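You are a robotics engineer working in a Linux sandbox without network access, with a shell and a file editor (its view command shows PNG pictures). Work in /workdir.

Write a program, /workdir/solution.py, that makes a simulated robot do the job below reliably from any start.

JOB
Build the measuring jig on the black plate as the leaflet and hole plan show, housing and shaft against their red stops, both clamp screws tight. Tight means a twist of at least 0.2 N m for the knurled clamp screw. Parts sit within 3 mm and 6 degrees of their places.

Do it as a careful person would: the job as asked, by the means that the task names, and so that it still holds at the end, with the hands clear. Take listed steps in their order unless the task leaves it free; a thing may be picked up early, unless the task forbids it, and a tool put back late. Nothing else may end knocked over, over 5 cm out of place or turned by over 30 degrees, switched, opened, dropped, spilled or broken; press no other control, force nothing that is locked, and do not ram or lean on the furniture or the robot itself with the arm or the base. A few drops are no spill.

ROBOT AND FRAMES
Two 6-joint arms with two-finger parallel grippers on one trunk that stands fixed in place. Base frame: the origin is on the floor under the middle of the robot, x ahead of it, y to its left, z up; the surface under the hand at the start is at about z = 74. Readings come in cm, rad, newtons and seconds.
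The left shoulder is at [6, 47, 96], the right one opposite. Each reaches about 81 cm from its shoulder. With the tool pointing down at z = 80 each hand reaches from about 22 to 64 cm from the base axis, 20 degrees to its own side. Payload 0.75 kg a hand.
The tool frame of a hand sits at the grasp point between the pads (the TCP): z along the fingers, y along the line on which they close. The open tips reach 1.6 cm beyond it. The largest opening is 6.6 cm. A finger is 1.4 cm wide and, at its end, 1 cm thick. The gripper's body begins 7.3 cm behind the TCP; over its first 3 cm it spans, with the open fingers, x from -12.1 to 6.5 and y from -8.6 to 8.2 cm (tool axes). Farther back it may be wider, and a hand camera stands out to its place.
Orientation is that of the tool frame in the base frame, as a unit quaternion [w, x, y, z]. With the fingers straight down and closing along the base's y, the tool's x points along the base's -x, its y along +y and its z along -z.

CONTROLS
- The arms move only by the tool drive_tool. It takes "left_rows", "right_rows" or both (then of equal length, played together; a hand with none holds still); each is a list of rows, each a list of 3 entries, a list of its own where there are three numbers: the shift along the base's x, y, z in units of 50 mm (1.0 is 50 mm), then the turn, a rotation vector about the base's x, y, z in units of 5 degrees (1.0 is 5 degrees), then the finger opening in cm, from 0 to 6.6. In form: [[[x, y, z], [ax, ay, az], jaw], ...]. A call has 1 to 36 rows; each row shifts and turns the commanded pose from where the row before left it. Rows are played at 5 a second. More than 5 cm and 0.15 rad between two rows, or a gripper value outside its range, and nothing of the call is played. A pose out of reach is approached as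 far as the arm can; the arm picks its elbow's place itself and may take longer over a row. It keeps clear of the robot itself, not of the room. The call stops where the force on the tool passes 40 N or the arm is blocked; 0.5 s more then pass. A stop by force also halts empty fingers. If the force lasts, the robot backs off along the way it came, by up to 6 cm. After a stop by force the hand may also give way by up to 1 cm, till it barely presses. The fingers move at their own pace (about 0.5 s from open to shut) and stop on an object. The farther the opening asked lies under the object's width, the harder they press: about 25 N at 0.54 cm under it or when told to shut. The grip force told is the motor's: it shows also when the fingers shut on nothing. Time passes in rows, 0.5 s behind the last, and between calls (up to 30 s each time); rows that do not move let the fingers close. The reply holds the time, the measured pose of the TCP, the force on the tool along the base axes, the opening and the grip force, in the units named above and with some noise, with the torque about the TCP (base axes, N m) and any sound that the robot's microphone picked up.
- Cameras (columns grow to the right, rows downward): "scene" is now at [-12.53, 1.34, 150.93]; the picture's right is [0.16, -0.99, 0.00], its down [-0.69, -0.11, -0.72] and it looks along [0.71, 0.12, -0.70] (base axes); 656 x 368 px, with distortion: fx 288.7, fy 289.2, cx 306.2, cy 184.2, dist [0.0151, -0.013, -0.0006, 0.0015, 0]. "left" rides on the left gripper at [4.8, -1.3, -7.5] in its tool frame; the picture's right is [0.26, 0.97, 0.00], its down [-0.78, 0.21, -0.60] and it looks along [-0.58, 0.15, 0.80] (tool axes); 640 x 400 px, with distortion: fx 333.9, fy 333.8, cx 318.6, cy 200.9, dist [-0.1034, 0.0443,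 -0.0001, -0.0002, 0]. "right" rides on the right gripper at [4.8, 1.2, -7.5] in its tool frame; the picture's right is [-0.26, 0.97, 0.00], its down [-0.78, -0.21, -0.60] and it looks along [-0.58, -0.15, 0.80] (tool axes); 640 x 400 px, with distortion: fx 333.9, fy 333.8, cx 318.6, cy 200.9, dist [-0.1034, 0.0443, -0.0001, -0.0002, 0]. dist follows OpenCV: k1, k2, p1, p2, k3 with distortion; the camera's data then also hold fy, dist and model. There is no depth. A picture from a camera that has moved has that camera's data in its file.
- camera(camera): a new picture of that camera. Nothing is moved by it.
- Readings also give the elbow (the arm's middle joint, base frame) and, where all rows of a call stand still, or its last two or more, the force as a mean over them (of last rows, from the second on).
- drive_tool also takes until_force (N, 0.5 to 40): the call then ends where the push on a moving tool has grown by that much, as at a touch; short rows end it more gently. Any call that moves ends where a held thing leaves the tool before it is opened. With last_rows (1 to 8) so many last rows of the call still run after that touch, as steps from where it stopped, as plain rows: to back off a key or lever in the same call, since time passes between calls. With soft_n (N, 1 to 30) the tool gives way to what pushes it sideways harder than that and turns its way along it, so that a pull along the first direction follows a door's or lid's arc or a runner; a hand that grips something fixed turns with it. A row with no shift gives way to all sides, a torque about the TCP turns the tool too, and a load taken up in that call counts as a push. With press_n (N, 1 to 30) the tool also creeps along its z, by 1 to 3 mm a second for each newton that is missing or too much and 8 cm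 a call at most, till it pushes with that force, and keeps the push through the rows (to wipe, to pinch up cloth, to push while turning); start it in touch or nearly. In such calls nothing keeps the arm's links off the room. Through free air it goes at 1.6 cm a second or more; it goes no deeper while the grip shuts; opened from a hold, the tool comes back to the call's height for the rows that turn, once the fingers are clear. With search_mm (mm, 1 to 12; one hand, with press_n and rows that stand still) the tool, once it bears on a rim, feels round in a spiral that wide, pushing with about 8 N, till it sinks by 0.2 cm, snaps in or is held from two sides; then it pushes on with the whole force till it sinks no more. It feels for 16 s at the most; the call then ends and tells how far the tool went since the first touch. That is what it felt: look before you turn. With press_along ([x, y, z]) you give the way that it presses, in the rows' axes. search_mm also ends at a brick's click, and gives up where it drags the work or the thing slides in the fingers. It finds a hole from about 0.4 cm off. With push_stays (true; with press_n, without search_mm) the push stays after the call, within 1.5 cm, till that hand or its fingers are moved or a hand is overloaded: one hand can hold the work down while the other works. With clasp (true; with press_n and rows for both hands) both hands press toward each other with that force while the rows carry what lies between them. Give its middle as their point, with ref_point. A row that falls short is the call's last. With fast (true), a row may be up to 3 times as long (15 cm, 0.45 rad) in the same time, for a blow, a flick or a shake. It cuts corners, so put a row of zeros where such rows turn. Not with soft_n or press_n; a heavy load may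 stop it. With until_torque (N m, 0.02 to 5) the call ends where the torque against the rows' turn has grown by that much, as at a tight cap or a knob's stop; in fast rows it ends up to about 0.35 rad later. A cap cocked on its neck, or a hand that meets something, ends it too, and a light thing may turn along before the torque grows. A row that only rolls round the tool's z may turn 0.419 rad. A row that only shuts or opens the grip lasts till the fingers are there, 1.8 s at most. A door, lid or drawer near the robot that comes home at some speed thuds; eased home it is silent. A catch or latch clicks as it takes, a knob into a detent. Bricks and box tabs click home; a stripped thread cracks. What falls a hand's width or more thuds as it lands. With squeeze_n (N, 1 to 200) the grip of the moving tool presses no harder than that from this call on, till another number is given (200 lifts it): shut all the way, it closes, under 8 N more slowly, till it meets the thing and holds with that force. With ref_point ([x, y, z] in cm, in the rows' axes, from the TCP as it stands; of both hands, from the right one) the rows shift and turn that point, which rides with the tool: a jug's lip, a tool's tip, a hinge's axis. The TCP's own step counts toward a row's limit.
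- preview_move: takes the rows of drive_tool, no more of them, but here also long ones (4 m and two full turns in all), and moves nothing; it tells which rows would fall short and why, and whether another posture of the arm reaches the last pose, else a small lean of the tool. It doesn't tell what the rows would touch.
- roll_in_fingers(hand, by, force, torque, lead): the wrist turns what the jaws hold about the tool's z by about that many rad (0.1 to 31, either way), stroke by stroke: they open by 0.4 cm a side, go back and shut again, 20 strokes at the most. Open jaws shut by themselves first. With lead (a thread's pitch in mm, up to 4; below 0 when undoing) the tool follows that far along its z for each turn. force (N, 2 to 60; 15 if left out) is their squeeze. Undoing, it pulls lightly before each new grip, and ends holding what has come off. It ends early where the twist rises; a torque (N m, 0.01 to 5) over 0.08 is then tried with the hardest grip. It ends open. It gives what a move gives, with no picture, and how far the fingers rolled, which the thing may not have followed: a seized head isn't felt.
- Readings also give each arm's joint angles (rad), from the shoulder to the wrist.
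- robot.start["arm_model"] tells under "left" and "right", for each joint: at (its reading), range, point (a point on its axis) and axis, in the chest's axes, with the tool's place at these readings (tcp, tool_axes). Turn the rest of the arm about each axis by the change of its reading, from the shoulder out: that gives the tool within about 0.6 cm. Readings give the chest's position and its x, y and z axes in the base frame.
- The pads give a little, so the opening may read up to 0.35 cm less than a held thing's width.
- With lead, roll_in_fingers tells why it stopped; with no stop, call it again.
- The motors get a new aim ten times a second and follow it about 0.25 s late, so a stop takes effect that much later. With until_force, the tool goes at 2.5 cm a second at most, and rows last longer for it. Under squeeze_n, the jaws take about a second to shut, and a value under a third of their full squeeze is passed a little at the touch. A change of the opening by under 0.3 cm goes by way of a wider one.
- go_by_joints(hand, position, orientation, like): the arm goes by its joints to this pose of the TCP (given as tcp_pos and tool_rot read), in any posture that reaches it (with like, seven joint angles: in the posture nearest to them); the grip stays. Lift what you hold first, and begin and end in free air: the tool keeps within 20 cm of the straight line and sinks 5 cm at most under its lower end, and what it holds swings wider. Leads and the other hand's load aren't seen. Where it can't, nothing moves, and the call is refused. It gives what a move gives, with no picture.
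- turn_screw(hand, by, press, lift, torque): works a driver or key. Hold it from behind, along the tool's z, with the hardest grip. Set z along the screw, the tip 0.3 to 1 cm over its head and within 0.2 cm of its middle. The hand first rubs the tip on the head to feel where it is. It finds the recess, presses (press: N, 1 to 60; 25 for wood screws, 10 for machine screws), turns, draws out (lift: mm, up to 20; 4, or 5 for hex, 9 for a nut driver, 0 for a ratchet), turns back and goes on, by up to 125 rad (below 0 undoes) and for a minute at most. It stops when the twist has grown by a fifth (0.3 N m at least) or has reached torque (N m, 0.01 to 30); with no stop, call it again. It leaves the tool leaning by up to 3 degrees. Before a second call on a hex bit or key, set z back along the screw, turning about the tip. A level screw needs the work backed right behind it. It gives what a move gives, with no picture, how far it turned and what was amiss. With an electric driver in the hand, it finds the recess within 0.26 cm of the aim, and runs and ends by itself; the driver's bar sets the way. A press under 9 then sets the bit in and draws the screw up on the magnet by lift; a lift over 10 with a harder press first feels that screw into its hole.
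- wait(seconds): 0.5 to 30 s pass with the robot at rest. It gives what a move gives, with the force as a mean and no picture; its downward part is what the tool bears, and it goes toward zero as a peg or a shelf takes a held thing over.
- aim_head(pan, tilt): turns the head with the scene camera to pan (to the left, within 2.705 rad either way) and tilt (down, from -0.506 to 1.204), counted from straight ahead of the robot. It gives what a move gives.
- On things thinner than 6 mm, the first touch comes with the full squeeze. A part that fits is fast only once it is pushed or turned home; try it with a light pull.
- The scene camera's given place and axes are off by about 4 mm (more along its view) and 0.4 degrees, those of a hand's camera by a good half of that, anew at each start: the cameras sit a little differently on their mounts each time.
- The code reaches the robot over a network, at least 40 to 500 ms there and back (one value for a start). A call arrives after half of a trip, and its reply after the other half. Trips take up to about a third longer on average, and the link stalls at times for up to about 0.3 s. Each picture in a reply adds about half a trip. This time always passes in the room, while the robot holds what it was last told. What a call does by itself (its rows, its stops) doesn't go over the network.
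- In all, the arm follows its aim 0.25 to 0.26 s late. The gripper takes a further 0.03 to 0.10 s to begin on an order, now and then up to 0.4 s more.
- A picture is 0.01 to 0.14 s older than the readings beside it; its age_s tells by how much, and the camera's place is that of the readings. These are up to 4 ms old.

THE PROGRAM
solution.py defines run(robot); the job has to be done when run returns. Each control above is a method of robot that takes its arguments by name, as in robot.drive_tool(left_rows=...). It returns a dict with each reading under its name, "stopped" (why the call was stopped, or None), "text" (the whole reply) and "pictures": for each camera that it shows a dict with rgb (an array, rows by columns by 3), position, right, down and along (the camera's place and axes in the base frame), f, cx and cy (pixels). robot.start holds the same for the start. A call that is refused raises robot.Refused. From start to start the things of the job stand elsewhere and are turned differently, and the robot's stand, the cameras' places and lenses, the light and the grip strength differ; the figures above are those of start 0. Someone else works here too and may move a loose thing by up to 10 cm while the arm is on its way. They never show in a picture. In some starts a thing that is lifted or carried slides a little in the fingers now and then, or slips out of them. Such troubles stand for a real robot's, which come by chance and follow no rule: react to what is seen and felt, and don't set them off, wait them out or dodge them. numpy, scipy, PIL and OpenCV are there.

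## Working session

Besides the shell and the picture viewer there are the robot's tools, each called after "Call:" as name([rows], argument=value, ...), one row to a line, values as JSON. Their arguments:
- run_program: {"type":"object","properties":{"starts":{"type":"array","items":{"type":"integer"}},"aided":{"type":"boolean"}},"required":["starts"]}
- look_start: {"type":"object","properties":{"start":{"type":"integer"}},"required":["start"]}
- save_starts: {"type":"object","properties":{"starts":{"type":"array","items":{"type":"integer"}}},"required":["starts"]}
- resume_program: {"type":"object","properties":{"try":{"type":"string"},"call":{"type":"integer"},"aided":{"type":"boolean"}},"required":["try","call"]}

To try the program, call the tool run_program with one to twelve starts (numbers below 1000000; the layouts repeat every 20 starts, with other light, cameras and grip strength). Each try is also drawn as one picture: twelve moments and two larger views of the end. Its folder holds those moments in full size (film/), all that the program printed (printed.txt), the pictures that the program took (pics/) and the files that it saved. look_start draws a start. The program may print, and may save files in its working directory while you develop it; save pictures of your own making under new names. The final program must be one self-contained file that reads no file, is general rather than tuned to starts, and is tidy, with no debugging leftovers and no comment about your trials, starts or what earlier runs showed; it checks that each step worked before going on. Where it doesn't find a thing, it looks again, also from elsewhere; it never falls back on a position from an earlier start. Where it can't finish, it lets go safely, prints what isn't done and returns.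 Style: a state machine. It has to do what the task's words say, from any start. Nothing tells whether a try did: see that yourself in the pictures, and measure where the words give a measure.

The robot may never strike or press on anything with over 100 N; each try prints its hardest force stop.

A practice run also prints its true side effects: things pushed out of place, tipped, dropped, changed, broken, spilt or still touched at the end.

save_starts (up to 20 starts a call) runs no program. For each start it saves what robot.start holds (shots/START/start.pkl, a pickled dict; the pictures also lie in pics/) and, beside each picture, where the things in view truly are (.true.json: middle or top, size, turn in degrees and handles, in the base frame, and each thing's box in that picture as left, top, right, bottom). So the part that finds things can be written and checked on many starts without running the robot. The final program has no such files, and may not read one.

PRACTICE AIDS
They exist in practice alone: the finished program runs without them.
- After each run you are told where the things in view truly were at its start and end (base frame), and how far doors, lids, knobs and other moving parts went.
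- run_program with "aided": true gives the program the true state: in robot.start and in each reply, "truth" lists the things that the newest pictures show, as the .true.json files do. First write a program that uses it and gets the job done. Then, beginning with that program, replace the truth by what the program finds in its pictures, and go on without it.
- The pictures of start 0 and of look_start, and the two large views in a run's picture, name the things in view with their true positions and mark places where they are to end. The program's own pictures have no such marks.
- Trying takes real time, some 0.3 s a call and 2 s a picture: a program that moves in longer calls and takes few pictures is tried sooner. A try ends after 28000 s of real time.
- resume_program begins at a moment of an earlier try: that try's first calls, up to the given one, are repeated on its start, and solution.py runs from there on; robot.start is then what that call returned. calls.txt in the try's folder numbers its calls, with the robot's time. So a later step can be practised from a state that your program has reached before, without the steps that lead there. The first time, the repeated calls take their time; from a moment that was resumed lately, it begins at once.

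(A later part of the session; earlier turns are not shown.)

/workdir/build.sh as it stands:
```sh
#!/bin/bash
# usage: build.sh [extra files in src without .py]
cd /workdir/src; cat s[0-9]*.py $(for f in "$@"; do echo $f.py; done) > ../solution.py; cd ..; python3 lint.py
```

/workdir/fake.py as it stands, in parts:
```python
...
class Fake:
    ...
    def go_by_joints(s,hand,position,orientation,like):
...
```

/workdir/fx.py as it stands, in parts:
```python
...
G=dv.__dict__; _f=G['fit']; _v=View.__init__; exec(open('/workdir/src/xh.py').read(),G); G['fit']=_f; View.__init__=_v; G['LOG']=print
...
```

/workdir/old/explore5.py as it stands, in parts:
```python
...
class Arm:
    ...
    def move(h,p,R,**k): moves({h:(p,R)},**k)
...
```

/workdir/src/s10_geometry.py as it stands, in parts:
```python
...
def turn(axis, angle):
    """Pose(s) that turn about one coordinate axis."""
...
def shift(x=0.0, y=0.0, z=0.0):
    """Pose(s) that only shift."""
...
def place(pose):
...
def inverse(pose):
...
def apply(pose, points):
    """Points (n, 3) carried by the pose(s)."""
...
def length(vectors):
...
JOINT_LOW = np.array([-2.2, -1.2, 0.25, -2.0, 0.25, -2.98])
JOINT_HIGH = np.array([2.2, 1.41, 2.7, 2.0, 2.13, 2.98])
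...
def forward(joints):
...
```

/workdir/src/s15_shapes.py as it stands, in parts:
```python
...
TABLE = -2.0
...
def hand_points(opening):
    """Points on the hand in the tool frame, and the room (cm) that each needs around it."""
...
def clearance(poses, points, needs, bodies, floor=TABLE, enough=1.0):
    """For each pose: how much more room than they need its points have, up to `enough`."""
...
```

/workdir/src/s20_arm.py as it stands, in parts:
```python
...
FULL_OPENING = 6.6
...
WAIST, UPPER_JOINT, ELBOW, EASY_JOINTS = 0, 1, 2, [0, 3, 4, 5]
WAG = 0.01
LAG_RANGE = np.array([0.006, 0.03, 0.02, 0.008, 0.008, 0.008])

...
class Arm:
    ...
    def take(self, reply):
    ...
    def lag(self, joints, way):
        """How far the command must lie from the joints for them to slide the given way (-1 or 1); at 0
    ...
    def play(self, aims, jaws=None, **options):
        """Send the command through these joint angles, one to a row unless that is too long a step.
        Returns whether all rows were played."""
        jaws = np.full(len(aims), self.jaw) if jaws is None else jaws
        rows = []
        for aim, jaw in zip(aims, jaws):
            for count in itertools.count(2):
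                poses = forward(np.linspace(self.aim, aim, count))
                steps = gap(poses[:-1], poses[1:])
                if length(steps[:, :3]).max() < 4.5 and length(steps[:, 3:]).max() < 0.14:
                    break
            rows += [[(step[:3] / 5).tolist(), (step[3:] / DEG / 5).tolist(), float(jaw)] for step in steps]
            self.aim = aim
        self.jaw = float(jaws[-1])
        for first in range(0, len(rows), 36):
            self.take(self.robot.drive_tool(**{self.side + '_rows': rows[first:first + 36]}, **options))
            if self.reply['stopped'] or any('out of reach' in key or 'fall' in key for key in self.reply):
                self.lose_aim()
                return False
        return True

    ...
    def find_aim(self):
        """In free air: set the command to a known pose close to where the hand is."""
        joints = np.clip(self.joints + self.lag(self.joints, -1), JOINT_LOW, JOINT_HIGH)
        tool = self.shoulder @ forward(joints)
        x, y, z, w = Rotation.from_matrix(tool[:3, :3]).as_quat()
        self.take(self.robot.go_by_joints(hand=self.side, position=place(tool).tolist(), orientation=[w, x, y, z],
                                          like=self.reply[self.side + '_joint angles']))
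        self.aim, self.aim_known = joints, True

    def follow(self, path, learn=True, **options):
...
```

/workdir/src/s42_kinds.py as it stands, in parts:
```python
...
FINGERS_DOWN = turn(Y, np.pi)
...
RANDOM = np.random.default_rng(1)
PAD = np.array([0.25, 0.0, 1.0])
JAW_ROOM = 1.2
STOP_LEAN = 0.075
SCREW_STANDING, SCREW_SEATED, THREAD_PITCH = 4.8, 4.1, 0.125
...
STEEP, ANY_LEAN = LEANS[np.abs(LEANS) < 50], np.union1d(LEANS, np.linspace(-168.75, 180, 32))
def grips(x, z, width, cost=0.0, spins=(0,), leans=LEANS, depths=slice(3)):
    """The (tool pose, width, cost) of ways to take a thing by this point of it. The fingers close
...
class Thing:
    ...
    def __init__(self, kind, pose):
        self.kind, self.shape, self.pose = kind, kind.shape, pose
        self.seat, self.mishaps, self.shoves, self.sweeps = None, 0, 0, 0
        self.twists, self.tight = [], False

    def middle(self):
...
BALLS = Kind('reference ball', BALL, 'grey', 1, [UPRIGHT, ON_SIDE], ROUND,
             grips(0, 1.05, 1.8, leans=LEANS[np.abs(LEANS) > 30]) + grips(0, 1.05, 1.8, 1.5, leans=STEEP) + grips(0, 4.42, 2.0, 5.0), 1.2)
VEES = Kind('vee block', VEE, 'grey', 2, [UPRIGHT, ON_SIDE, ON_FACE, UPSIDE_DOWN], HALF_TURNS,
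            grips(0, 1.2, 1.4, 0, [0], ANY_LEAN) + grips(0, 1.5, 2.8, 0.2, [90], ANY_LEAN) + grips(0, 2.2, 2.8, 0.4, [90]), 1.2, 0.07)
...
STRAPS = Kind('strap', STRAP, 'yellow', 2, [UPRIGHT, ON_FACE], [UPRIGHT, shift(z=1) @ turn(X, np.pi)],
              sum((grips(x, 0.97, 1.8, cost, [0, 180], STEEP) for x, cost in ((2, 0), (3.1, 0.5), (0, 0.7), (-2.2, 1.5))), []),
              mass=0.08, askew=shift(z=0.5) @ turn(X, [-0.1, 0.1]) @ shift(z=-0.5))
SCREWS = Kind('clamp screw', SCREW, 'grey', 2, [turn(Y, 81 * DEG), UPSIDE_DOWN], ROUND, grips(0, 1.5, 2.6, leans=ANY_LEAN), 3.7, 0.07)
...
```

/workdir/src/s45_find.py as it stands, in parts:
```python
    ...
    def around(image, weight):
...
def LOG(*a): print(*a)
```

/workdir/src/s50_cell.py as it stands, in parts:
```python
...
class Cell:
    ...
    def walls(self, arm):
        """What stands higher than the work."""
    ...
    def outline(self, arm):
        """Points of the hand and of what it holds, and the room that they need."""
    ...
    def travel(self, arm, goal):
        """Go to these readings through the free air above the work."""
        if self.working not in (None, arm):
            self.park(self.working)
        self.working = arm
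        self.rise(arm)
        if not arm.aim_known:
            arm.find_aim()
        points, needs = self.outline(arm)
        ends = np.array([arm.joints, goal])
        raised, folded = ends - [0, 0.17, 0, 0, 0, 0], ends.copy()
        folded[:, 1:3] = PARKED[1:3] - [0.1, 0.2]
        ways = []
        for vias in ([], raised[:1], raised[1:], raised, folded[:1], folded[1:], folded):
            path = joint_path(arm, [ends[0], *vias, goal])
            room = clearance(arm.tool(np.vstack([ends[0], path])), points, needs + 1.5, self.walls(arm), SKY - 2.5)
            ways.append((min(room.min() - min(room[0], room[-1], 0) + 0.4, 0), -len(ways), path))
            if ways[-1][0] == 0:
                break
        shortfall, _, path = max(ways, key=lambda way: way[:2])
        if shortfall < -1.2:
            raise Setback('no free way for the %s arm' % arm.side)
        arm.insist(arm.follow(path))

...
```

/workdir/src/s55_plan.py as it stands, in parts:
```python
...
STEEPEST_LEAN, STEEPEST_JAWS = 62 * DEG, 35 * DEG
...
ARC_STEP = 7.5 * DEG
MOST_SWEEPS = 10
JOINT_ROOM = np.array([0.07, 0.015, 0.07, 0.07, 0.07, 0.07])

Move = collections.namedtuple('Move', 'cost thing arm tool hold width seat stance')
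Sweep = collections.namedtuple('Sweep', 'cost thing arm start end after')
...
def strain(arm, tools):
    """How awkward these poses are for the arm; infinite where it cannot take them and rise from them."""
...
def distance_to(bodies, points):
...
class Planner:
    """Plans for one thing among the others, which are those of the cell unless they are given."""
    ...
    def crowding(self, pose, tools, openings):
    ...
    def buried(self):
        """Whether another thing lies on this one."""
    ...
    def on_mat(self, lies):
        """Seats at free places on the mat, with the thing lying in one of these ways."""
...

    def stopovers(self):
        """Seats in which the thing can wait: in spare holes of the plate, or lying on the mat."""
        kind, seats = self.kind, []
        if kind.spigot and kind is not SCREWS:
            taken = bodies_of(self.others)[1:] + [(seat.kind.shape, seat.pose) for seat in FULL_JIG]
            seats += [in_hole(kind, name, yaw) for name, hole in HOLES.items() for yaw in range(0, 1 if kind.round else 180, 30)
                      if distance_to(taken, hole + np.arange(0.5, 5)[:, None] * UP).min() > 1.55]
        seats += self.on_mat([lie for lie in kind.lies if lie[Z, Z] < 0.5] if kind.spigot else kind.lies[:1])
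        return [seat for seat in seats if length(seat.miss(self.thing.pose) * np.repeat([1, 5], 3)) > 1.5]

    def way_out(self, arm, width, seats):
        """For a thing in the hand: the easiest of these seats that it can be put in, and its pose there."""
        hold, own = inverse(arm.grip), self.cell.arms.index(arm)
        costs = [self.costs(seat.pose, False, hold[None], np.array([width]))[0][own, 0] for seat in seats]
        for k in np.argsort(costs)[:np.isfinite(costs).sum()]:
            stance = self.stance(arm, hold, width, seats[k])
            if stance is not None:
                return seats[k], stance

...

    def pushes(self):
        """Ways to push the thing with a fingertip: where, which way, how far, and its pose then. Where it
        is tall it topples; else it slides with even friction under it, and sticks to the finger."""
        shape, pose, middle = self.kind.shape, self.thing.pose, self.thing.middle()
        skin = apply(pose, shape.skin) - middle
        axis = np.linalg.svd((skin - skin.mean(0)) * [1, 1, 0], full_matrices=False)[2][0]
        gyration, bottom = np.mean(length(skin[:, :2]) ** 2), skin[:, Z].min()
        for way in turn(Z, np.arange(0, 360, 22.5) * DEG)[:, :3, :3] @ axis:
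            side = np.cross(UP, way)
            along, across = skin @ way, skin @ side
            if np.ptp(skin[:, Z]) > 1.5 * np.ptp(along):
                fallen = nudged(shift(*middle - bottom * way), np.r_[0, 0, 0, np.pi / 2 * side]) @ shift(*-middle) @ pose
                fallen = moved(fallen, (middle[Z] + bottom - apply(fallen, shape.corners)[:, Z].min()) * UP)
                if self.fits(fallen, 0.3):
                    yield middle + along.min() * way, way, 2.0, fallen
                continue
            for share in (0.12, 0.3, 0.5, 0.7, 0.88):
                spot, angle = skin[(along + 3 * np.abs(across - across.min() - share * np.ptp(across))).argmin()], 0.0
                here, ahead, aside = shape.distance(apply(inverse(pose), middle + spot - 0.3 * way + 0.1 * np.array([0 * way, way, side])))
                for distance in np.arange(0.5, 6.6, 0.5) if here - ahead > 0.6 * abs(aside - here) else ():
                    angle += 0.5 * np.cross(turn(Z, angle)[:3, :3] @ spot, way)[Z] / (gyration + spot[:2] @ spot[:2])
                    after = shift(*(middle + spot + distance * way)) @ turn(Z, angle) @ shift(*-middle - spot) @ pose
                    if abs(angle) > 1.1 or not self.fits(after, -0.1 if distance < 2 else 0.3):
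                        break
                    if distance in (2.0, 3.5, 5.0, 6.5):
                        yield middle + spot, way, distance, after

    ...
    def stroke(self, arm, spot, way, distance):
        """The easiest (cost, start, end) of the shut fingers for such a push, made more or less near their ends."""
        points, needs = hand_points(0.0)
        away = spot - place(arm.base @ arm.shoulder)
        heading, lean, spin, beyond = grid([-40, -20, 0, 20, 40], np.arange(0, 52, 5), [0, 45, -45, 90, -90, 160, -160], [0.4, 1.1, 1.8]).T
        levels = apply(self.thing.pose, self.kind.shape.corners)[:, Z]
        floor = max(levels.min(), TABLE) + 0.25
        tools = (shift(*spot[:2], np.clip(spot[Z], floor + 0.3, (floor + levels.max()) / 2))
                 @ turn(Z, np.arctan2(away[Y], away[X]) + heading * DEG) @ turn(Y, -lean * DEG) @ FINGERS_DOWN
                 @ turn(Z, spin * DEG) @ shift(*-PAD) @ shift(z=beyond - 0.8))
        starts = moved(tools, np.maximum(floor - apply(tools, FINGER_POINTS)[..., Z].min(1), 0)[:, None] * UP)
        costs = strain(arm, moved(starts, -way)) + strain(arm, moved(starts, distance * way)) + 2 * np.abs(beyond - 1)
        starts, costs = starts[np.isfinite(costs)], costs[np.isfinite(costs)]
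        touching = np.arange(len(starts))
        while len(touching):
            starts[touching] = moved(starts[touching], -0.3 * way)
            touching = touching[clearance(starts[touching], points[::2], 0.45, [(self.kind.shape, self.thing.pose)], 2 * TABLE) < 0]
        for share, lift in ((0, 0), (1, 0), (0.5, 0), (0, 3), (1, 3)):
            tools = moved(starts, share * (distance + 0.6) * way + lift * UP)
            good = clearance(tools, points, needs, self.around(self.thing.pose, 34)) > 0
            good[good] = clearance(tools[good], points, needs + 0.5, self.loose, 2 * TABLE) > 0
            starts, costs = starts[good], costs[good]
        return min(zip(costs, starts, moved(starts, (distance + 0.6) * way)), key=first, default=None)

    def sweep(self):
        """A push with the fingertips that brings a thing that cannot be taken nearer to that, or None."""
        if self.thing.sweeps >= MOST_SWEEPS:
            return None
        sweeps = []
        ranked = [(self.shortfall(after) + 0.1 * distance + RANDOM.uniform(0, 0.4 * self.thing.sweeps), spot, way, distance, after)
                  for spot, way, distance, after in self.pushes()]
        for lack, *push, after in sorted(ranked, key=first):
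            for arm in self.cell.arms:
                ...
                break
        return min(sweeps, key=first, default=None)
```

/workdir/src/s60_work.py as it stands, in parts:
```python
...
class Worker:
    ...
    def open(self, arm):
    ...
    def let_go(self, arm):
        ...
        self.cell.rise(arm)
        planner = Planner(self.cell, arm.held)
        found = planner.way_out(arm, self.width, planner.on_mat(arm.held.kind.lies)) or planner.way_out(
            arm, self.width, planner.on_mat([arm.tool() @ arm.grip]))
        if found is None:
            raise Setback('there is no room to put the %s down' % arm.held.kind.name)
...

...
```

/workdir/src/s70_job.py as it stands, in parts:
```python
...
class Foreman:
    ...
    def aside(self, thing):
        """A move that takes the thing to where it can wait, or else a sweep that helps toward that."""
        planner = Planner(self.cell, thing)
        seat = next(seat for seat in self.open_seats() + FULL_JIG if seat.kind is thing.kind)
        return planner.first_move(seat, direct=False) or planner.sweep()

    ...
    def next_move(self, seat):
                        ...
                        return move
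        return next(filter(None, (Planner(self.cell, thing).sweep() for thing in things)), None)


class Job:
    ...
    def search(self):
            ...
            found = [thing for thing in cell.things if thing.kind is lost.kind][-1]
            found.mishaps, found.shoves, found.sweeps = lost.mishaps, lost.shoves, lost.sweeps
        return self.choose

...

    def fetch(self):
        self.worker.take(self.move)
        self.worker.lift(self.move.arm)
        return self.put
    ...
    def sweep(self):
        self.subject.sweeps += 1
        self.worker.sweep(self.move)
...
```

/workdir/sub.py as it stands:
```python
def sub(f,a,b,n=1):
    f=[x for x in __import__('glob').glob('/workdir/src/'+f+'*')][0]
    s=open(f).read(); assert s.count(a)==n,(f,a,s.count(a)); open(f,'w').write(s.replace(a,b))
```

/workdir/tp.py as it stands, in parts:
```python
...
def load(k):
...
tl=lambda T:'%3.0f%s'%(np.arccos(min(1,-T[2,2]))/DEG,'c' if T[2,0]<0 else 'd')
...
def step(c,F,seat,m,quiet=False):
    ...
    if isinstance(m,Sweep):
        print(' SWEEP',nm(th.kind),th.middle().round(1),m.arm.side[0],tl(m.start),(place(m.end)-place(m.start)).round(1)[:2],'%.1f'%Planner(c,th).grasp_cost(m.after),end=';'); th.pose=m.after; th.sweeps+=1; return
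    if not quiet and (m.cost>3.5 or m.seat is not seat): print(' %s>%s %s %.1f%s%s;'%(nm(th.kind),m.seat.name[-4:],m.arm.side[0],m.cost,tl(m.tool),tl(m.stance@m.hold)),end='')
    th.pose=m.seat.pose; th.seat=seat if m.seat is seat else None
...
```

```bash
cd /workdir; rm -rf src_ctx10; cp -r src src_ctx10; cat > e1.py <<'E'
from sub import sub
# ---- arm
sub('s20',"""WAG = 0.01
""","""WAG, SHOULDER_END = 0.01, 1.405
""")
sub('s20',"""        for aim, jaw in zip(aims, jaws):
            for count""","""        for aim, jaw in zip(np.minimum(aims, np.where(np.arange(6) == UPPER_JOINT, SHOULDER_END, np.inf)), jaws):
            for count""")
sub('s20','''        """In free air: set the command to a known pose close to where the hand is."""
        joints = np.clip(self.joints + self.lag(self.joints, -1), JOINT_LOW, JOINT_HIGH)
        tool = self.shoulder @ forward(joints)
        x, y, z, w = Rotation.from_matrix(tool[:3, :3]).as_quat()
        self.take(self.robot.go_by_joints(hand=self.side, position=place(tool).tolist(), orientation=[w, x, y, z],
                                          like=self.reply[self.side + '_joint angles']))
        self.aim, self.aim_known = joints, True
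''','''        """In free air: set the command to a known pose close to where the hand is. Rows only give
        steps, so a stop or the sum of many small errors leaves the command unknown."""
        joints = self.aim if self.aim_known else np.clip(self.joints + self.lag(self.joints, -1), JOINT_LOW, JOINT_HIGH - 0.01)
        tool = self.shoulder @ forward(joints)
        x, y, z, w = Rotation.from_matrix(tool[:3, :3]).as_quat()
        try:
            before = self.joints
            self.take(self.robot.go_by_joints(hand=self.side, position=place(tool).tolist(), orientation=[w, x, y, z],
                                              like=self.reply[self.side + '_joint angles']))
            LOG('    sync', self.aim_known, (self.joints - before) * 1000, self.lag_learnt.ravel() * 1000)
        except self.robot.Refused as trouble:
            LOG('   !! refused', trouble)
            return
        self.aim, self.aim_known, self.elbow_rests = joints, True, False
''')
sub('s50',"""        if not arm.aim_known:
            arm.find_aim()
        points, needs = self.outline(arm)""","""        arm.find_aim()
        points, needs = self.outline(arm)""")
# ---- kinds
sub('s42',"STOP_LEAN = 0.075","STOP_LEAN = 0.055")
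sub('s42',"grips(0, 1.05, 1.8, 1.5, leans=STEEP) + grips(0, 4.42, 2.0, 5.0), 1.2)","grips(0, 1.05, 1.8, 1.5, leans=STEEP), 1.2)")
sub('s42',"cost, [0, 180], STEEP) for","cost, [0, 180], STEEP, slice(2)) for")
E
python3 e1.py; grep -n "aim_known\|find_aim" src/s*.py
```

```text
src/s20_arm.py:42:        self.aim, self.aim_known, self.elbow_rests = self.joints.copy(), False, False
src/s20_arm.py:108:        self.aim_known = False
src/s20_arm.py:110:    def find_aim(self):
src/s20_arm.py:113:        joints = self.aim if self.aim_known else np.clip(self.joints + self.lag(self.joints, -1), JOINT_LOW, JOINT_HIGH - 0.01)
src/s20_arm.py:120:            LOG('    sync', self.aim_known, (self.joints - before) * 1000, self.lag_learnt.ravel() * 1000)
src/s20_arm.py:124:        self.aim, self.aim_known, self.elbow_rests = joints, True, False
src/s50_cell.py:82:        arm.find_aim()
src/s50_cell.py:108:            arm.find_aim()
```

```bash
cd /workdir; cat > e1.py <<'E'
from sub import sub
sub('s55',"MOST_SWEEPS = 10","MOST_RESCUES = 10")
sub('s55',"""Move = collections.namedtuple('Move', 'cost thing arm tool hold width seat stance')""",
"""Move = collections.namedtuple('Move', 'cost thing arm tool hold width seat stance rough', defaults=[False])""")
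sub('s55','''        kind, seats = self.kind, []
        if kind.spigot and kind is not SCREWS:''','''        kind, seats = self.kind, []
        if in_holes and kind.spigot and kind is not SCREWS:''')
sub('s55',"def stopovers(self):","def stopovers(self, in_holes=True):")
sub('s55','''    def way_out(self, arm, width, seats):
        """For a thing in the hand: the easiest of these seats that it can be put in, and its pose there."""
        hold, own = inverse(arm.grip), self.cell.arms.index(arm)
''','''    def way_out(self, arm, hold, width, seats):
        """The easiest of these seats that the thing can be put in with this hold, and its pose there."""
        own = self.cell.arms.index(arm)
''')
sub('s55','''    def pushes(self):''','''    def rough_holds(self, arm):
        """The (cost, tool pose, width) of ways in which the fingers would meet the thing on opposite
        sides, square to it or not; the less a small miss would change that, the better."""
        pose, away = self.thing.pose, self.thing.middle() - place(arm.base @ arm.shoulder)
        heading, lean, spin, short = RANDOM.uniform([-1, 0, -np.pi, -0.3], [1, STEEPEST_LEAN, np.pi, 0.7], (12000, 4)).T
        tools = (shift(*apply(pose, RANDOM.choice(self.kind.filling, len(lean))).T) @ turn(Z, np.arctan2(away[Y], away[X]) + heading)
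                 @ turn(Y, -lean) @ FINGERS_DOWN @ turn(Z, spin) @ shift(*-PAD) @ shift(z=-short))
        tools = tools[np.isfinite(strain(arm, tools))][:2500]
        x, y, z = np.moveaxis(apply(inverse(tools) @ pose, self.kind.shape.skin), -1, 0)
        covered = np.minimum(1.8 - z, 0.5 + 0.28 * (1.8 - z) - np.abs(x - PAD[X]))
        sides = np.array([[np.where(covered > depth, side * y, -9).max(1) for side in (-1, 1)] for depth in (-0.25, -0.1, 0.3, 0.55)])
        tools, widths = tools @ shift(y=(sides[1, 1] - sides[1, 0]) / 2), 0.3 * np.round(sides[1].sum(0) / 0.3)
        costs = (strain(arm, tools) + 3 * np.minimum(sides[0] - sides[3], 0.8).sum(0)
                 + 12 * self.kind.mass * length((place(tools @ shift(*PAD)) - self.thing.middle())[:, :2]))
        good = np.isfinite(costs) & ((sides[1] - sides[2]).max(0) < 0.24) & (widths > 0.5) & (widths + JAW_ROOM < FULL_OPENING)
        costs = costs[good] + self.crowding(pose, tools[good], widths[good] + JAW_ROOM)
        return [one for one in zip(costs, tools[good], widths[good]) if np.isfinite(one[0])]

    def haul(self):
        """A move with a rough hold that lays the thing on a free part of the mat, or None."""
        holds = [] if self.buried() else [(*one, arm) for arm in self.cell.arms for one in self.rough_holds(arm)]
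        LOG('  rough holds', len(holds))
        for cost, tool, width, arm in sorted(holds, key=first)[:4]:
            hold = inverse(self.thing.pose) @ tool
            found = self.way_out(arm, hold, width, self.stopovers(False)) or self.way_out(arm, hold, width, self.on_mat([self.thing.pose]))
            if found:
                return Move(cost, self.thing, arm, tool, hold, width, *found, rough=True)

    def pushes(self):''')
sub('s55',"np.arange(0, 52, 5), [0, 45","np.arange(0, 62, 5), [0, 45")
sub('s55','''            good = clearance(tools, points, needs, self.around(self.thing.pose, 34)) > 0
''','''            good = np.isfinite(strain(arm, tools)) | (lift > 0)
            good[good] = clearance(tools[good], points, needs, self.around(self.thing.pose, 34)) > 0
''')
sub('s55','''        """A push with the fingertips that brings a thing that cannot be taken nearer to that, or None."""
        if self.thing.sweeps >= MOST_SWEEPS:
            return None
''','''        """A push with the fingertips that brings the thing nearer to where it can be taken, or None."""
''')
sub('s55',"0.4 * self.thing.sweeps","0.4 * self.thing.rescues")
sub('s55','''        return min(sweeps, key=first, default=None)
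''','''        return min(sweeps, key=first, default=None)

    def rescue(self):
        """For a thing that cannot be taken properly: a haul or a sweep, or None."""
        usual, other = (self.sweep, self.haul) if self.thing.mishaps % 3 == 2 else (self.haul, self.sweep)
        return usual() or other() if self.thing.rescues < MOST_RESCUES else None
''')
sub('s42',"self.shoves, self.sweeps = None","self.shoves, self.rescues = None")
sub('s70',"or planner.sweep()","or planner.rescue()")
sub('s70',"or else a sweep that helps toward that.","or else one that helps toward that.")
sub('s70',"Planner(self.cell, thing).sweep() for","Planner(self.cell, thing).rescue() for")
sub('s70',"found.shoves, found.sweeps = lost.mishaps, lost.shoves, lost.sweeps","found.shoves, found.rescues = lost.mishaps, lost.shoves, lost.rescues")
sub('s70',"self.subject.sweeps += 1","self.subject.rescues += 1")
sub('s70',"""    def fetch(self):
""","""    def fetch(self):
        self.subject.rescues += self.move.rough
""")
sub('s60',"""        planner = Planner(self.cell, arm.held)
        found = planner.way_out(arm, self.width, planner.on_mat(arm.held.kind.lies)) or planner.way_out(
            arm, self.width, planner.on_mat([arm.tool() @ arm.grip]))
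""","""        planner, held = Planner(self.cell, arm.held), (arm, inverse(arm.grip), self.width)
        found = (planner.way_out(*held, planner.on_mat(arm.held.kind.lies))
                 or planner.way_out(*held, planner.on_mat([arm.tool() @ arm.grip])))
""")
E
python3 e1.py; sed -i 's/th.sweeps/th.rescues/; s/if not quiet and (m.cost/if m.rough: print(" HAUL",th.middle().round(1),"w%.1f"%m.width,end="")\n    if not quiet and (m.cost/' tp.py; ./build.sh xh xs; cat dv.py; export OPENBLAS_NUM_THREADS=1; timeout 500 python3 -u tp.py 2,10
```

```text
import pickle,time,sys,glob
for f in sorted(glob.glob('/workdir/src/s[0-9]*.py')): exec(compile(open(f).read(),f,'exec'))
from show import sheet,plot
FULL_JIG=list(JIG)
np.set_printoptions(precision=2,suppress=True,linewidth=200)
def overlay(v,items,size=170,scale=3,at=None,bodies=()):
    at=apply(items[0][1],items[0][0].centre[None]) if at is None else np.array([at],float); c=np.clip(v.pixels(at)[0],0,v.size).round()
    M=np.array([[scale,0,size*scale/2-c[0]*scale],[0,scale,size*scale/2-c[1]*scale]],float)
    im=cv2.warpAffine(v.rgb,M,(int(size*scale),int(size*scale)),flags=cv2.INTER_CUBIC)
    for shape,pose in items:
        e=Edges(v,shape,pose,bodies)
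        for p,o in zip(v.pixels(apply(pose,e.points)),e.outline):
            u=M@np.r_[p,1]; cv2.circle(im,(int(u[0]*16),int(u[1]*16)),14,(255,0,255) if o else (255,255,0),-1,cv2.LINE_AA,4)
    return im[::-1,::-1]
def rect(v,z,xr,yr,ppc=30,step=1):
    xs=np.arange(xr[1],xr[0],-1/ppc); ys=np.arange(yr[1],yr[0],-1/ppc)
    px=v.pixels(grid(xs,ys,[z])).reshape(len(xs),len(ys),2); im=sample(v.rgb,px)*v.inside(px)[...,None]; im=np.ascontiguousarray(im,np.uint8)
    for a in np.arange(np.ceil(xr[0]),xr[1],step):
        for b in np.arange(np.ceil(yr[0]),yr[1],step):
            cv2.drawMarker(im,(int((yr[1]-b)*ppc),int((xr[1]-a)*ppc)),(255,0,0) if a%5==0 and b%5==0 else (255,0,255),cv2.MARKER_CROSS,7 if a%5==0 and b%5==0 else 3)
    for a in np.arange(np.ceil(xr[0]/5)*5,xr[1],5): cv2.putText(im,'%d'%a,(0,int((xr[1]-a)*ppc)+4),0,.45,(255,255,0))
    for b in np.arange(np.ceil(yr[0]/5)*5,yr[1],5): cv2.putText(im,'%d'%b,(int((yr[1]-b)*ppc)-8,len(xs)-4),0,.45,(255,255,0))
    return im
== 2 [56 -5]
```

```bash
cd /workdir; export OPENBLAS_NUM_THREADS=1; cat > q.py <<'E'
from tp import *
import resource
G['LOG']=print
for k,K,at in ((2,VEES,(11,18)),(10,SCREWS,(14,-28)),(10,BALLS,(0,20)),(2,STRAPS,(16,-42))):
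    c=load(k); th=min((t for t in c.things if t.kind is K),key=lambda t:length(t.middle()[:2]-at)); P=Planner(c,th); print(len(K.shape.skin))
    for a in c.arms:
        t=time.process_time(); H=P.rough_holds(a); print(k,K.name,a.side,len(H),'%.1fs'%(time.process_time()-t),resource.getrusage(0).ru_maxrss//1000,[('%.1f'%h[0],tl(h[1]),'%.1f'%h[2]) for h in sorted(H,key=first)[:4]])
E
timeout 200 python3 -u q.py
```

```text
188
2 vee block left 6 0.1s 181 [('4.0', ' 42c', '3.9'), ('4.6', ' 34c', '4.2'), ('4.9', ' 36c', '3.6'), ('6.1', ' 45c', '3.9')]
2 vee block right 0 0.0s 181 []
404
10 clamp screw left 0 0.0s 181 []
10 clamp screw right 34 0.1s 181 [('5.9', ' 25d', '3.0'), ('6.1', ' 25c', '2.7'), ('6.4', ' 31d', '2.7'), ('6.5', ' 28d', '2.7')]
535
10 reference ball left 118 0.2s 186 [('1.8', '  5c', '2.1'), ('2.0', ' 11c', '2.1'), ('2.0', '  3d', '2.1'), ('2.0', '  0c', '2.1')]
10 reference ball right 0 0.0s 186 []
136
2 strap left 0 0.0s 186 []
2 strap right 0 0.0s 186 []
```

```bash
cd /workdir; export OPENBLAS_NUM_THREADS=1; sed -n 14,20p tp.py; timeout 100 python3 -X faulthandler -u -c "
import faulthandler,sys; faulthandler.dump_traceback_later(40,exit=True); sys.argv=['tp.py','2']; exec(open('tp.py').read())"; echo rc $?
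```

```text
def step(c,F,seat,m,quiet=False):
    th=m.thing
    if isinstance(m,Sweep):
        print(' SWEEP',nm(th.kind),th.middle().round(1),m.arm.side[0],tl(m.start),(place(m.end)-place(m.start)).round(1)[:2],'%.1f'%Planner(c,th).grasp_cost(m.after),end=';'); th.pose=m.after; th.rescues+=1; return
    if m.rough: print(" HAUL",th.middle().round(1),"w%.1f"%m.width,end="")
    if not quiet and (m.cost>3.5 or m.seat is not seat): print(' %s>%s %s %.1f%s%s;'%(nm(th.kind),m.seat.name[-4:],m.arm.side[0],m.cost,tl(m.tool),tl(m.stance@m.hold)),end='')
    th.pose=m.seat.pose; th.seat=seat if m.seat is seat else None
== 2 [56 -5]
rc 1
Timeout (0:00:40)!
Thread 0x00007f24656a1780 (most recent call first):
  File "/workdir/src/s55_plan.py", line 314 in stroke
  File "/workdir/src/s55_plan.py", line 331 in sweep
  File "/workdir/src/s55_plan.py", line 341 in rescue
  File "/workdir/src/s70_job.py", line 37 in aside
  File "/workdir/src/s70_job.py", line 49 in early_move
  File "<string>", line 25 in <module>
  File "<string>", line 2 in <module>
```

```bash
cd /workdir; export OPENBLAS_NUM_THREADS=1; python3 - <<'E'
from sub import sub
sub('s55',"self.thing.pose)], 2 * TABLE) < 0]","self.thing.pose)], -np.inf) < 0]")
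sub('s55',"self.loose, 2 * TABLE) > 0","self.loose, -np.inf) > 0")
sub('s50',"self.walls(arm), TABLE - 5) > 0","self.walls(arm), -np.inf) > 0")
E
timeout 400 python3 -u tp.py 2,10 & timeout 400 python3 -u tp.py 1,6,7,12 > a.txt; wait; cat a.txt
```

```text
== 2 [56 -5]
 early SWEEP strap [ 16.5 -42.1  -1.5] r  35c [-7.   1.2] 0.9; early HAUL [11.  18.3 -1.3] w3.3 vee> mat l 3.0 32d 32d; rest>C4 l 5.2 24c 45d; stop>A3 l 4.5 45d 45d; stop>E2 l 9.5 22c 23c; stop>A5 r 3.8 39d 39d; stop>E3 l 7.6 22c 23c; vee>E3 l 9.1 22d 23d; vee> mat l 12.6  0c  0c; vee>D9 r 6.2 45c 45d; strap>B6 r 4.7 39c 40c; screw> mat r 10.7 27c 31c;
  moves 25 cpu 20
== 10 [56  0]
 early HAUL [ 14.6 -28.3  -1.1] w3.0 screw> mat r 5.4 31c 20c; stop>A5 l 5.1 45d 45d; stop>E5 l 7.6 22c 23c; ball> mat l 11.4  1d  0c; ball>E1 l 4.2 45c 45d; vee>E5 l 10.0 33d 34d; vee>E6 l 10.3 40c 40c; housi>ests r 5.8 45c 45c; strap>B6 r 7.3 34d 34d; strap> mat r 11.1  6c  0c; screw>D4 r 6.3 28c 56d;
  moves 24 cpu 16
== 1 [46  5]
 early HAUL [13.2  2.9 -1.5] w0.6 strap> mat l 9.9 19d 19d; early HAUL [12.5 -2.5 -0.5] w3.3 vee> mat l 2.6 37d 37d; vee>D9 r 3.9 45c 45d; housi>ests l 3.6 39c 40c; screw>D4 r 3.7 24c 56d;
  moves 20 cpu 15
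== 6 [51  0]
 early SWEEP strap [13.9 -7.  -1.5] r  35c [ 0.4 -7.1] 2.3; stop>E5 l 6.4 22c 23c; heel>B7 l 3.5 40c 40c; ball>E1 l 5.1 43c 45d; vee>E6 l 7.0 22c 23c; vee>E6 l 6.8 22c 23c; strap>D4 r 5.8 22d 23d; screw> mat r 7.8  2d  2d;
  moves 23 cpu 21
== 7 [46  5]
 rest>C4 l 5.8 34d 56c; ball>E1 l 3.5 34c 34c; vee>E8 l 7.3 23d 23d; vee> mat l 12.4 11c 11c; vee>D9 r 5.3 45c 45d; housi>ests r 4.1 40c 40c; strap> mat r 10.6 34c 34c; NO ROUTE clamp screw D4 []
  moves 21 cpu 17
== 12 [46  5]
 rest> mat l 11.9 22d 23d; rest>C4 l 4.3 45c 45d; vee>E7 l 8.6 35d 34d; vee>D9 l 6.0 23d 56c; strap> mat r 7.9  1d  0c; strap> mat r 10.0 23d 23d; screw>D4 r 3.9 24d 56c;
  moves 22 cpu 19
```

```bash
cd /workdir; export OPENBLAS_NUM_THREADS=1; python3 - <<'E'
from sub import sub
sub('s55','''        good = np.isfinite(costs) & ((sides[1] - sides[2]).max(0) < 0.24) & (widths > 0.5) & (widths + JAW_ROOM < FULL_OPENING)
        costs = costs[good] + self.crowding(pose, tools[good], widths[good] + JAW_ROOM)
        return [one for one in zip(costs, tools[good], widths[good]) if np.isfinite(one[0])]
''','''        good = np.isfinite(costs) & ((sides[1] - sides[2]).max(0) < 0.24) & (widths > 1) & (widths + JAW_ROOM < FULL_OPENING)
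        costs = costs[good] + self.crowding(pose, tools[good], widths[good] + JAW_ROOM)
        return [(cost, tool, width) for cost, tool, width in zip(costs, tools[good], widths[good]) if np.isfinite(cost)
                and distance_to([(self.kind.shape, pose)], apply(tool, hand_points(width + JAW_ROOM)[0])).min() > 0]
''')
sub('s55','''        usual, other = (self.sweep, self.haul) if self.thing.mishaps % 3 == 2 else (self.haul, self.sweep)
        return usual() or other() if self.thing.rescues < MOST_RESCUES else None
''','''        if self.thing.rescues < MOST_RESCUES:
            haul = self.haul()
            return haul if haul and haul.cost < 8 and self.thing.mishaps % 3 < 2 else self.sweep() or haul
''')
E
timeout 500 python3 -u ts.py 1 60 > a.txt & timeout 500 python3 -u ts.py 2 60 > b.txt; wait; cat a.txt b.txt | grep -cE " OK"; cat a.txt b.txt | grep -E "FAIL|HAUL|SWEEP" | cut -c1-250
```

```text
110
18 L12 vee [11.6 -3.   0.1] up 1.0: HAUL [11.6 -3.   0.1] w2.1 vee> mat l 2.4 34c 34c; OK 1
25 L7 strap [ 12.9 -18.   -1.1] up 0.0: HAUL [ 12.9 -18.   -1.1] w1.2 strap> mat r 2.6 12c 12c; HAUL [ -1.  -24.   -1.1] w1.2 strap> mat r 1.0  2d  2d; HAUL [-12.  -23.   -1.1] w1.2 strap> mat r 0.5  3c  3c; HAUL [-11.  -24.   -1.1] w1.2 strap> mat r
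29 L2 strap [-13.6 -20.8  -1.1] up 0.0: HAUL [-13.6 -20.8  -1.1] w1.2 strap> mat r 0.8  7c  7c; HAUL [-15.   -2.   -1.1] w1.2 strap> mat r 0.7 14d 14d; HAUL [-15.  -18.   -1.1] w1.2 strap> mat r 0.5  9c  9c; HAUL [-13.  -26.   -1.1] w1.2 strap> mat r
32 L16 strap [ -2.4 -21.1  -1.1] up 0.0: HAUL [ -2.4 -21.1  -1.1] w1.2 strap> mat r 0.9 11c 11c; HAUL [ -1.  -30.   -1.1] w1.2 strap> mat r 0.5  0c  0c; HAUL [  1.  -32.   -1.1] w1.2 strap> mat r 1.0  4c  4c; HAUL [ -1.  -25.   -1.1] w1.2 strap> mat 
33 L2 strap [-11.4 -13.8  -1.1] up 0.0: HAUL [-11.4 -13.8  -1.1] w1.2 strap> mat r 1.0 11c 11c; HAUL [-15.    5.   -1.1] w1.2 strap> mat r 0.7 17c 17c; HAUL [-15.    5.   -1.1] w1.2 strap> mat l 1.0 10d 10d; HAUL [-15.   12.   -1.1] w1.2 strap> mat l
40 L11 strap [  7.3 -31.4  -1.1] up 0.0: HAUL [  7.3 -31.4  -1.1] w1.2 strap> mat r 1.3 25d 25d; HAUL [  1.  -49.   -1.1] w1.2 strap> mat r 0.8  6c  6c; HAUL [  5.  -55.   -1.1] w1.2 strap> mat r 0.6  7c  7c; HAUL [  8.  -49.   -1.1] w1.2 strap> mat 
53 L11 strap [ -3.2 -26.2  -1.1] up 0.0: HAUL [ -3.2 -26.2  -1.1] w1.2 strap> mat r 0.6  4c  4c; HAUL [ -4.  -29.   -1.1] w1.2 strap> mat r 0.8  1d  1d; HAUL [-13.  -33.   -1.1] w1.2 strap> mat r 0.5  0c  0c; HAUL [-13.  -33.   -1.1] w1.2 strap> mat 
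8 L6 screw [  9.4 -42.6   1.5] up -1.0: HAUL [  9.4 -42.6   1.5] w1.2 screw> mat r 0.5  6c  6c; HAUL [  4.  -49.    1.5] w1.5 screw> mat r 0.0  5c  5c; HAUL [-15.   -7.    1.5] w2.7 screw> mat r 0.4  1d  1d; HAUL [-10.  -24.    1.5] w1.5 screw> mat r
17 L16 screw [  2.7 -30.9   1.5] up -1.0: HAUL [  2.7 -30.9   1.5] w1.5 screw> mat r 0.1  0c  0c; HAUL [ 11.  -49.    1.5] w1.2 screw> mat r 0.4  5d  5d; HAUL [-13.    2.    1.5] w1.2 screw> mat r 0.4  6d  6d; HAUL [-13.  -12.    1.5] w1.2 screw> mat
36 L5 screw [19.  -2.9  1.5] up -1.0: HAUL [19.  -2.9  1.5] w1.2 screw> mat l 2.3 35c 35c; HAUL [-13.    4.    1.5] w1.5 screw> mat l 0.3  0d  0d; HAUL [-15.    9.    1.5] w1.2 screw> mat l 0.7  8c  8c; HAUL [-15.  -10.    1.5] w1.2 screw> mat r 0.4 
56 L18 strap [ -5.  -34.9  -1.1] up 0.0: HAUL [ -5.  -34.9  -1.1] w1.2 strap> mat r 1.3 15d 15d; HAUL [-15.  -12.   -1.1] w1.2 strap> mat r 0.8 11c 11c; HAUL [-10.  -24.   -1.1] w1.2 strap> mat r 1.1  1c  1c; HAUL [-15.   -5.   -1.1] w1.2 strap> mat 
```

```bash
cd /workdir; export OPENBLAS_NUM_THREADS=1; python3 - <<'E'
from sub import sub
sub('s55','''        for cost, tool, width, arm in sorted(holds, key=first)[:4]:
            hold = inverse(self.thing.pose) @ tool
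            found = self.way_out(arm, hold, width, self.stopovers(False)) or self.way_out(arm, hold, width, self.on_mat([self.thing.pose]))
''','''        seats = self.stopovers(in_holes=False) if holds else []
        for cost, tool, width, arm in sorted(holds, key=first)[:15]:
            hold = inverse(self.thing.pose) @ tool
            found = self.way_out(arm, hold, width, seats)
''')
E
timeout 500 python3 -u ts.py 1 60 18,25,29,32,33,40,53 > a.txt & timeout 500 python3 -u ts.py 2 60 8,17,36,56 > b.txt; wait; cat a.txt b.txt | cut -c1-250
```

```text
18 L12 vee [11.6 -3.   0.1] up 1.0: SWEEP vee [11.6 -3.   0.1] l  35d [ 1.7 -2. ] 2.2; vee>B9 r 5.1 34c 34c; OK 9
25 L7 strap [ 12.9 -18.   -1.1] up 0.0: SWEEP strap [ 12.9 -18.   -1.1] r  30c [1.8 1.9] inf; SWEEP strap [ 13.5 -17.3  -1.5] r  25c [-1.8 -1.9] 3.3; strap> mat r 10.9 23c 23c; OK 8
29 L2 strap [-13.6 -20.8  -1.1] up 0.0: SWEEP strap [-13.6 -20.8  -1.1] r   0c [-1.7  1.9] 0.4; strap>D4 r 7.3 23c 23c; OK 5
32 L16 strap [ -2.4 -21.1  -1.1] up 0.0: SWEEP strap [ -2.4 -21.1  -1.1] r   0c [ 2.6 -0.3] 0.4; OK 6
33 L2 strap [-11.4 -13.8  -1.1] up 0.0: SWEEP strap [-11.4 -13.8  -1.1] r   0c [-2.1  1.5] 0.4; strap>B6 r 9.7 40c 40c; OK 5
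40 L11 strap [  7.3 -31.4  -1.1] up 0.0: SWEEP strap [  7.3 -31.4  -1.1] r  20c [-2.6  0.2] 0.4; strap> mat r 5.9  0d  0c; OK 4
53 L11 strap [ -3.2 -26.2  -1.1] up 0.0: SWEEP strap [ -3.2 -26.2  -1.1] r   0d [-1.4 -2.2] 1.0; OK 4
8 L6 screw [  9.4 -42.6   1.5] up -1.0: HAUL [  9.4 -42.6   1.5] w1.2 screw> mat r 0.5  6c  6c; HAUL [  4.  -49.    1.5] w1.5 screw> mat r 0.0  5c  5c; HAUL [-15.   -7.    1.5] w2.7 screw> mat r 0.4  1d  1d; HAUL [-10.  -24.    1.5] w1.5 screw> mat r
17 L16 screw [  2.7 -30.9   1.5] up -1.0: HAUL [  2.7 -30.9   1.5] w1.5 screw> mat r 0.1  0c  0c; HAUL [ 11.  -49.    1.5] w1.2 screw> mat r 0.4  5d  5d; HAUL [-13.    2.    1.5] w1.2 screw> mat r 0.4  6d  6d; HAUL [-13.  -12.    1.5] w1.2 screw> mat
36 L5 screw [19.  -2.9  1.5] up -1.0: HAUL [19.  -2.9  1.5] w1.2 screw> mat l 2.3 35c 35c; HAUL [-13.    4.    1.5] w1.5 screw> mat l 0.3  0d  0d; HAUL [-15.    9.    1.5] w1.2 screw> mat l 0.7  8c  8c; HAUL [-15.  -10.    1.5] w1.2 screw> mat r 0.4 
56 L18 strap [ -5.  -34.9  -1.1] up 0.0: SWEEP strap [ -5.  -34.9  -1.1] r  10c [-1.5  2.1] 0.4; strap> mat r 5.8  0c  0c; OK 5
```

```bash
cd /workdir; export OPENBLAS_NUM_THREADS=1; python3 - <<'E'
from sub import sub
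sub('s55',"if in_holes and kind.spigot and","if kind.spigot and")
sub('s55',"def stopovers(self, in_holes=True):","def stopovers(self):")
sub('s55',"""        seats = self.stopovers(in_holes=False) if holds else []
""","""        seats = self.on_mat([lie for lie in self.kind.lies if lie[Z, Z] > -0.5] if self.kind.spigot else self.kind.lies[:1])
""")
sub('s55','''that lays the thing on a free part''','''that sets the thing down on a free part''')
E
cat > a.sh <<'E'
timeout 550 python3 -u ts.py 1 60 18 > a.txt; timeout 500 python3 -u ts.py 3 90 >> a.txt
E
bash a.sh & (timeout 100 python3 -u ts.py 2 60 8,17,36 > b.txt; timeout 450 python3 -u ts.py 4 90 >> b.txt); wait; cat a.txt b.txt | grep -cE " OK"; cat a.txt b.txt | grep -E "FAIL|HAUL|SWEEP" | cut -c1-200
```

```text
181
18 L12 vee [11.6 -3.   0.1] up 1.0: HAUL [11.6 -3.   0.1] w2.1 vee> mat l 2.4 34c 34c; OK 1
4 L11 strap [-11.2 -12.8  -1.1] up 0.0: SWEEP strap [-11.2 -12.8  -1.1] l   0c [-2.2 -1.4] 1.1; OK 5
7 L17 heel [21.  -3.3 -1.2] up 0.0: HAUL [21.  -3.3 -1.2] w4.8 heel> mat l 3.7 35c  7c; heel> mat l 11.1  0c  0c; heel>E4 l 5.0 45c 45d; OK 4
8 L7 strap [ 17.5 -18.7  -1.1] up 0.0: SWEEP strap [ 17.5 -18.7  -1.1] r  30c [-1.6  2. ] 2.1; strap> mat r 10.2 34c 34c; OK 4
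9 L8 strap [20.3  5.1 -1.1] up 0.0: SWEEP strap [20.3  5.1 -1.1] l  30c [ 1.1 -2.4] inf; SWEEP strap [21.3  3.4 -1.1] l  35c [0.8 2.5] inf; SWEEP strap [21.2  4.9 -1.1] l  35c [ 2.2 -1.4] inf; SWEEP s
25 L12 strap [ 21.6 -30.   -1.5] up 1.0: SWEEP strap [ 21.6 -30.   -1.5] r  35c [0.1 5.6] 2.4; strap> mat r 10.1 23d 23d; OK 5
45 L16 screw [17.8 -5.3  1.5] up -1.0: SWEEP screw [17.8 -5.3  1.5] l  35c [-1.1 -2.4] 1.2; screw> mat r 10.4 23d 32d; OK 7
46 L14 screw [ 23.8 -25.2   1.5] up -1.0: SWEEP screw [ 23.8 -25.2   1.5] r  35c [2.  1.6] 3.1; screw>B6 r 6.4 37c 56d; OK 6
57 L5 screw [ 18.6 -30.2   1.5] up -1.0: SWEEP screw [ 18.6 -30.2   1.5] r  20c [-2.2 -1.3] 0.3; screw> mat r 10.1 11c 20c; OK 13
60 L5 screw [ 16.1 -13.8   1.5] up -1.0: SWEEP screw [ 16.1 -13.8   1.5] r  30c [2.3 1.3] 1.6; screw>B6 r 4.1 34c 56d; OK 6
82 L6 screw [ -0.3 -25.3   1.5] up -1.0: SWEEP screw [ -0.3 -25.3   1.5] r   0c [ 2.  -1.6] 0.0; screw>B6 r 3.6 34c 56d; OK 8
86 L3 screw [ 10.6 -15.9   1.5] up -1.0: SWEEP screw [ 10.6 -15.9   1.5] r   0c [ 1.6 -2. ] 0.0; screw> mat r 7.9  0c  9c; OK 10
8 L6 screw [  9.4 -42.6   1.5] up -1.0: SWEEP screw [  9.4 -42.6   1.5] r   0c [2.  1.7] 0.0; screw>B6 r 4.2 34c 56d; OK 8
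17 L16 screw [  2.7 -30.9   1.5] up -1.0: SWEEP screw [  2.7 -30.9   1.5] r   0c [2.1 1.5] 0.0; screw> mat r 8.0  0c  9d; OK 8
36 L5 screw [19.  -2.9  1.5] up -1.0: SWEEP screw [19.  -2.9  1.5] l  30c [ 1.9 -1.8] 1.6; screw>D4 l 3.8 34c 56d; OK 7
1 L17 rest [16.8  6.3 -0.4] up -1.0: SWEEP rest [16.8  6.3 -0.4] l  20c [2.6 0.3] 1.2; rest>B5 l 5.0 45c 45d; OK 8
2 L1 vee [18.5 -5.6  0.1] up 1.0: FAIL 6
4 L7 strap [ 15.6 -14.7  -1.5] up 1.0: SWEEP strap [ 15.6 -14.7  -1.5] r  30c [-6.8  1.9] 1.5; OK 5
19 L6 strap [ 16.8 -10.2  -1.5] up 1.0: SWEEP strap [ 16.8 -10.2  -1.5] r  35d [-0.3 -5.6] 2.0; OK 10
46 L11 vee [20.1  9.1 -1.3] up 0.0: HAUL [20.1  9.1 -1.3] w4.2 vee> mat l 0.9 17d 17d; vee>B9 l 6.0 45c 45d; OK 1
61 L11 screw [ 17.7 -24.6   1.5] up -1.0: SWEEP screw [ 17.7 -24.6   1.5] r  30c [2.5 0.7] 2.6; screw>B6 r 6.2 34c 56d; OK 4
63 L14 strap [15.4 -3.4 -1.5] up 1.0: FAIL 16
67 L6 heel [13.4 14.5 -1.2] up 0.0: HAUL [13.4 14.5 -1.2] w3.6 heel> mat l 5.1 27d 27d; heel>E4 r 5.2 45c 45d; OK 1
73 L8 strap [17.8  4.8 -1.5] up 1.0: SWEEP strap [17.8  4.8 -1.5] l  35c [-4.1  0.3] 2.7; strap>B6 l 3.8 34c 34c; OK 6
74 L10 vee [21.6 27.7  0.1] up 1.0: HAUL [21.6 27.7  0.1] w1.5 vee> mat l 4.2 48c 48c; vee>E6 l 8.7 34d 34d; OK 2
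77 L10 vee [14.8  7.2  0.1] up 1.0: HAUL [14.8  7.2  0.1] w1.5 vee> mat l 7.4 50d 42c; vee> mat l 9.1 11c 11c; vee>D9 r 3.7 45c 45d; OK 1
```

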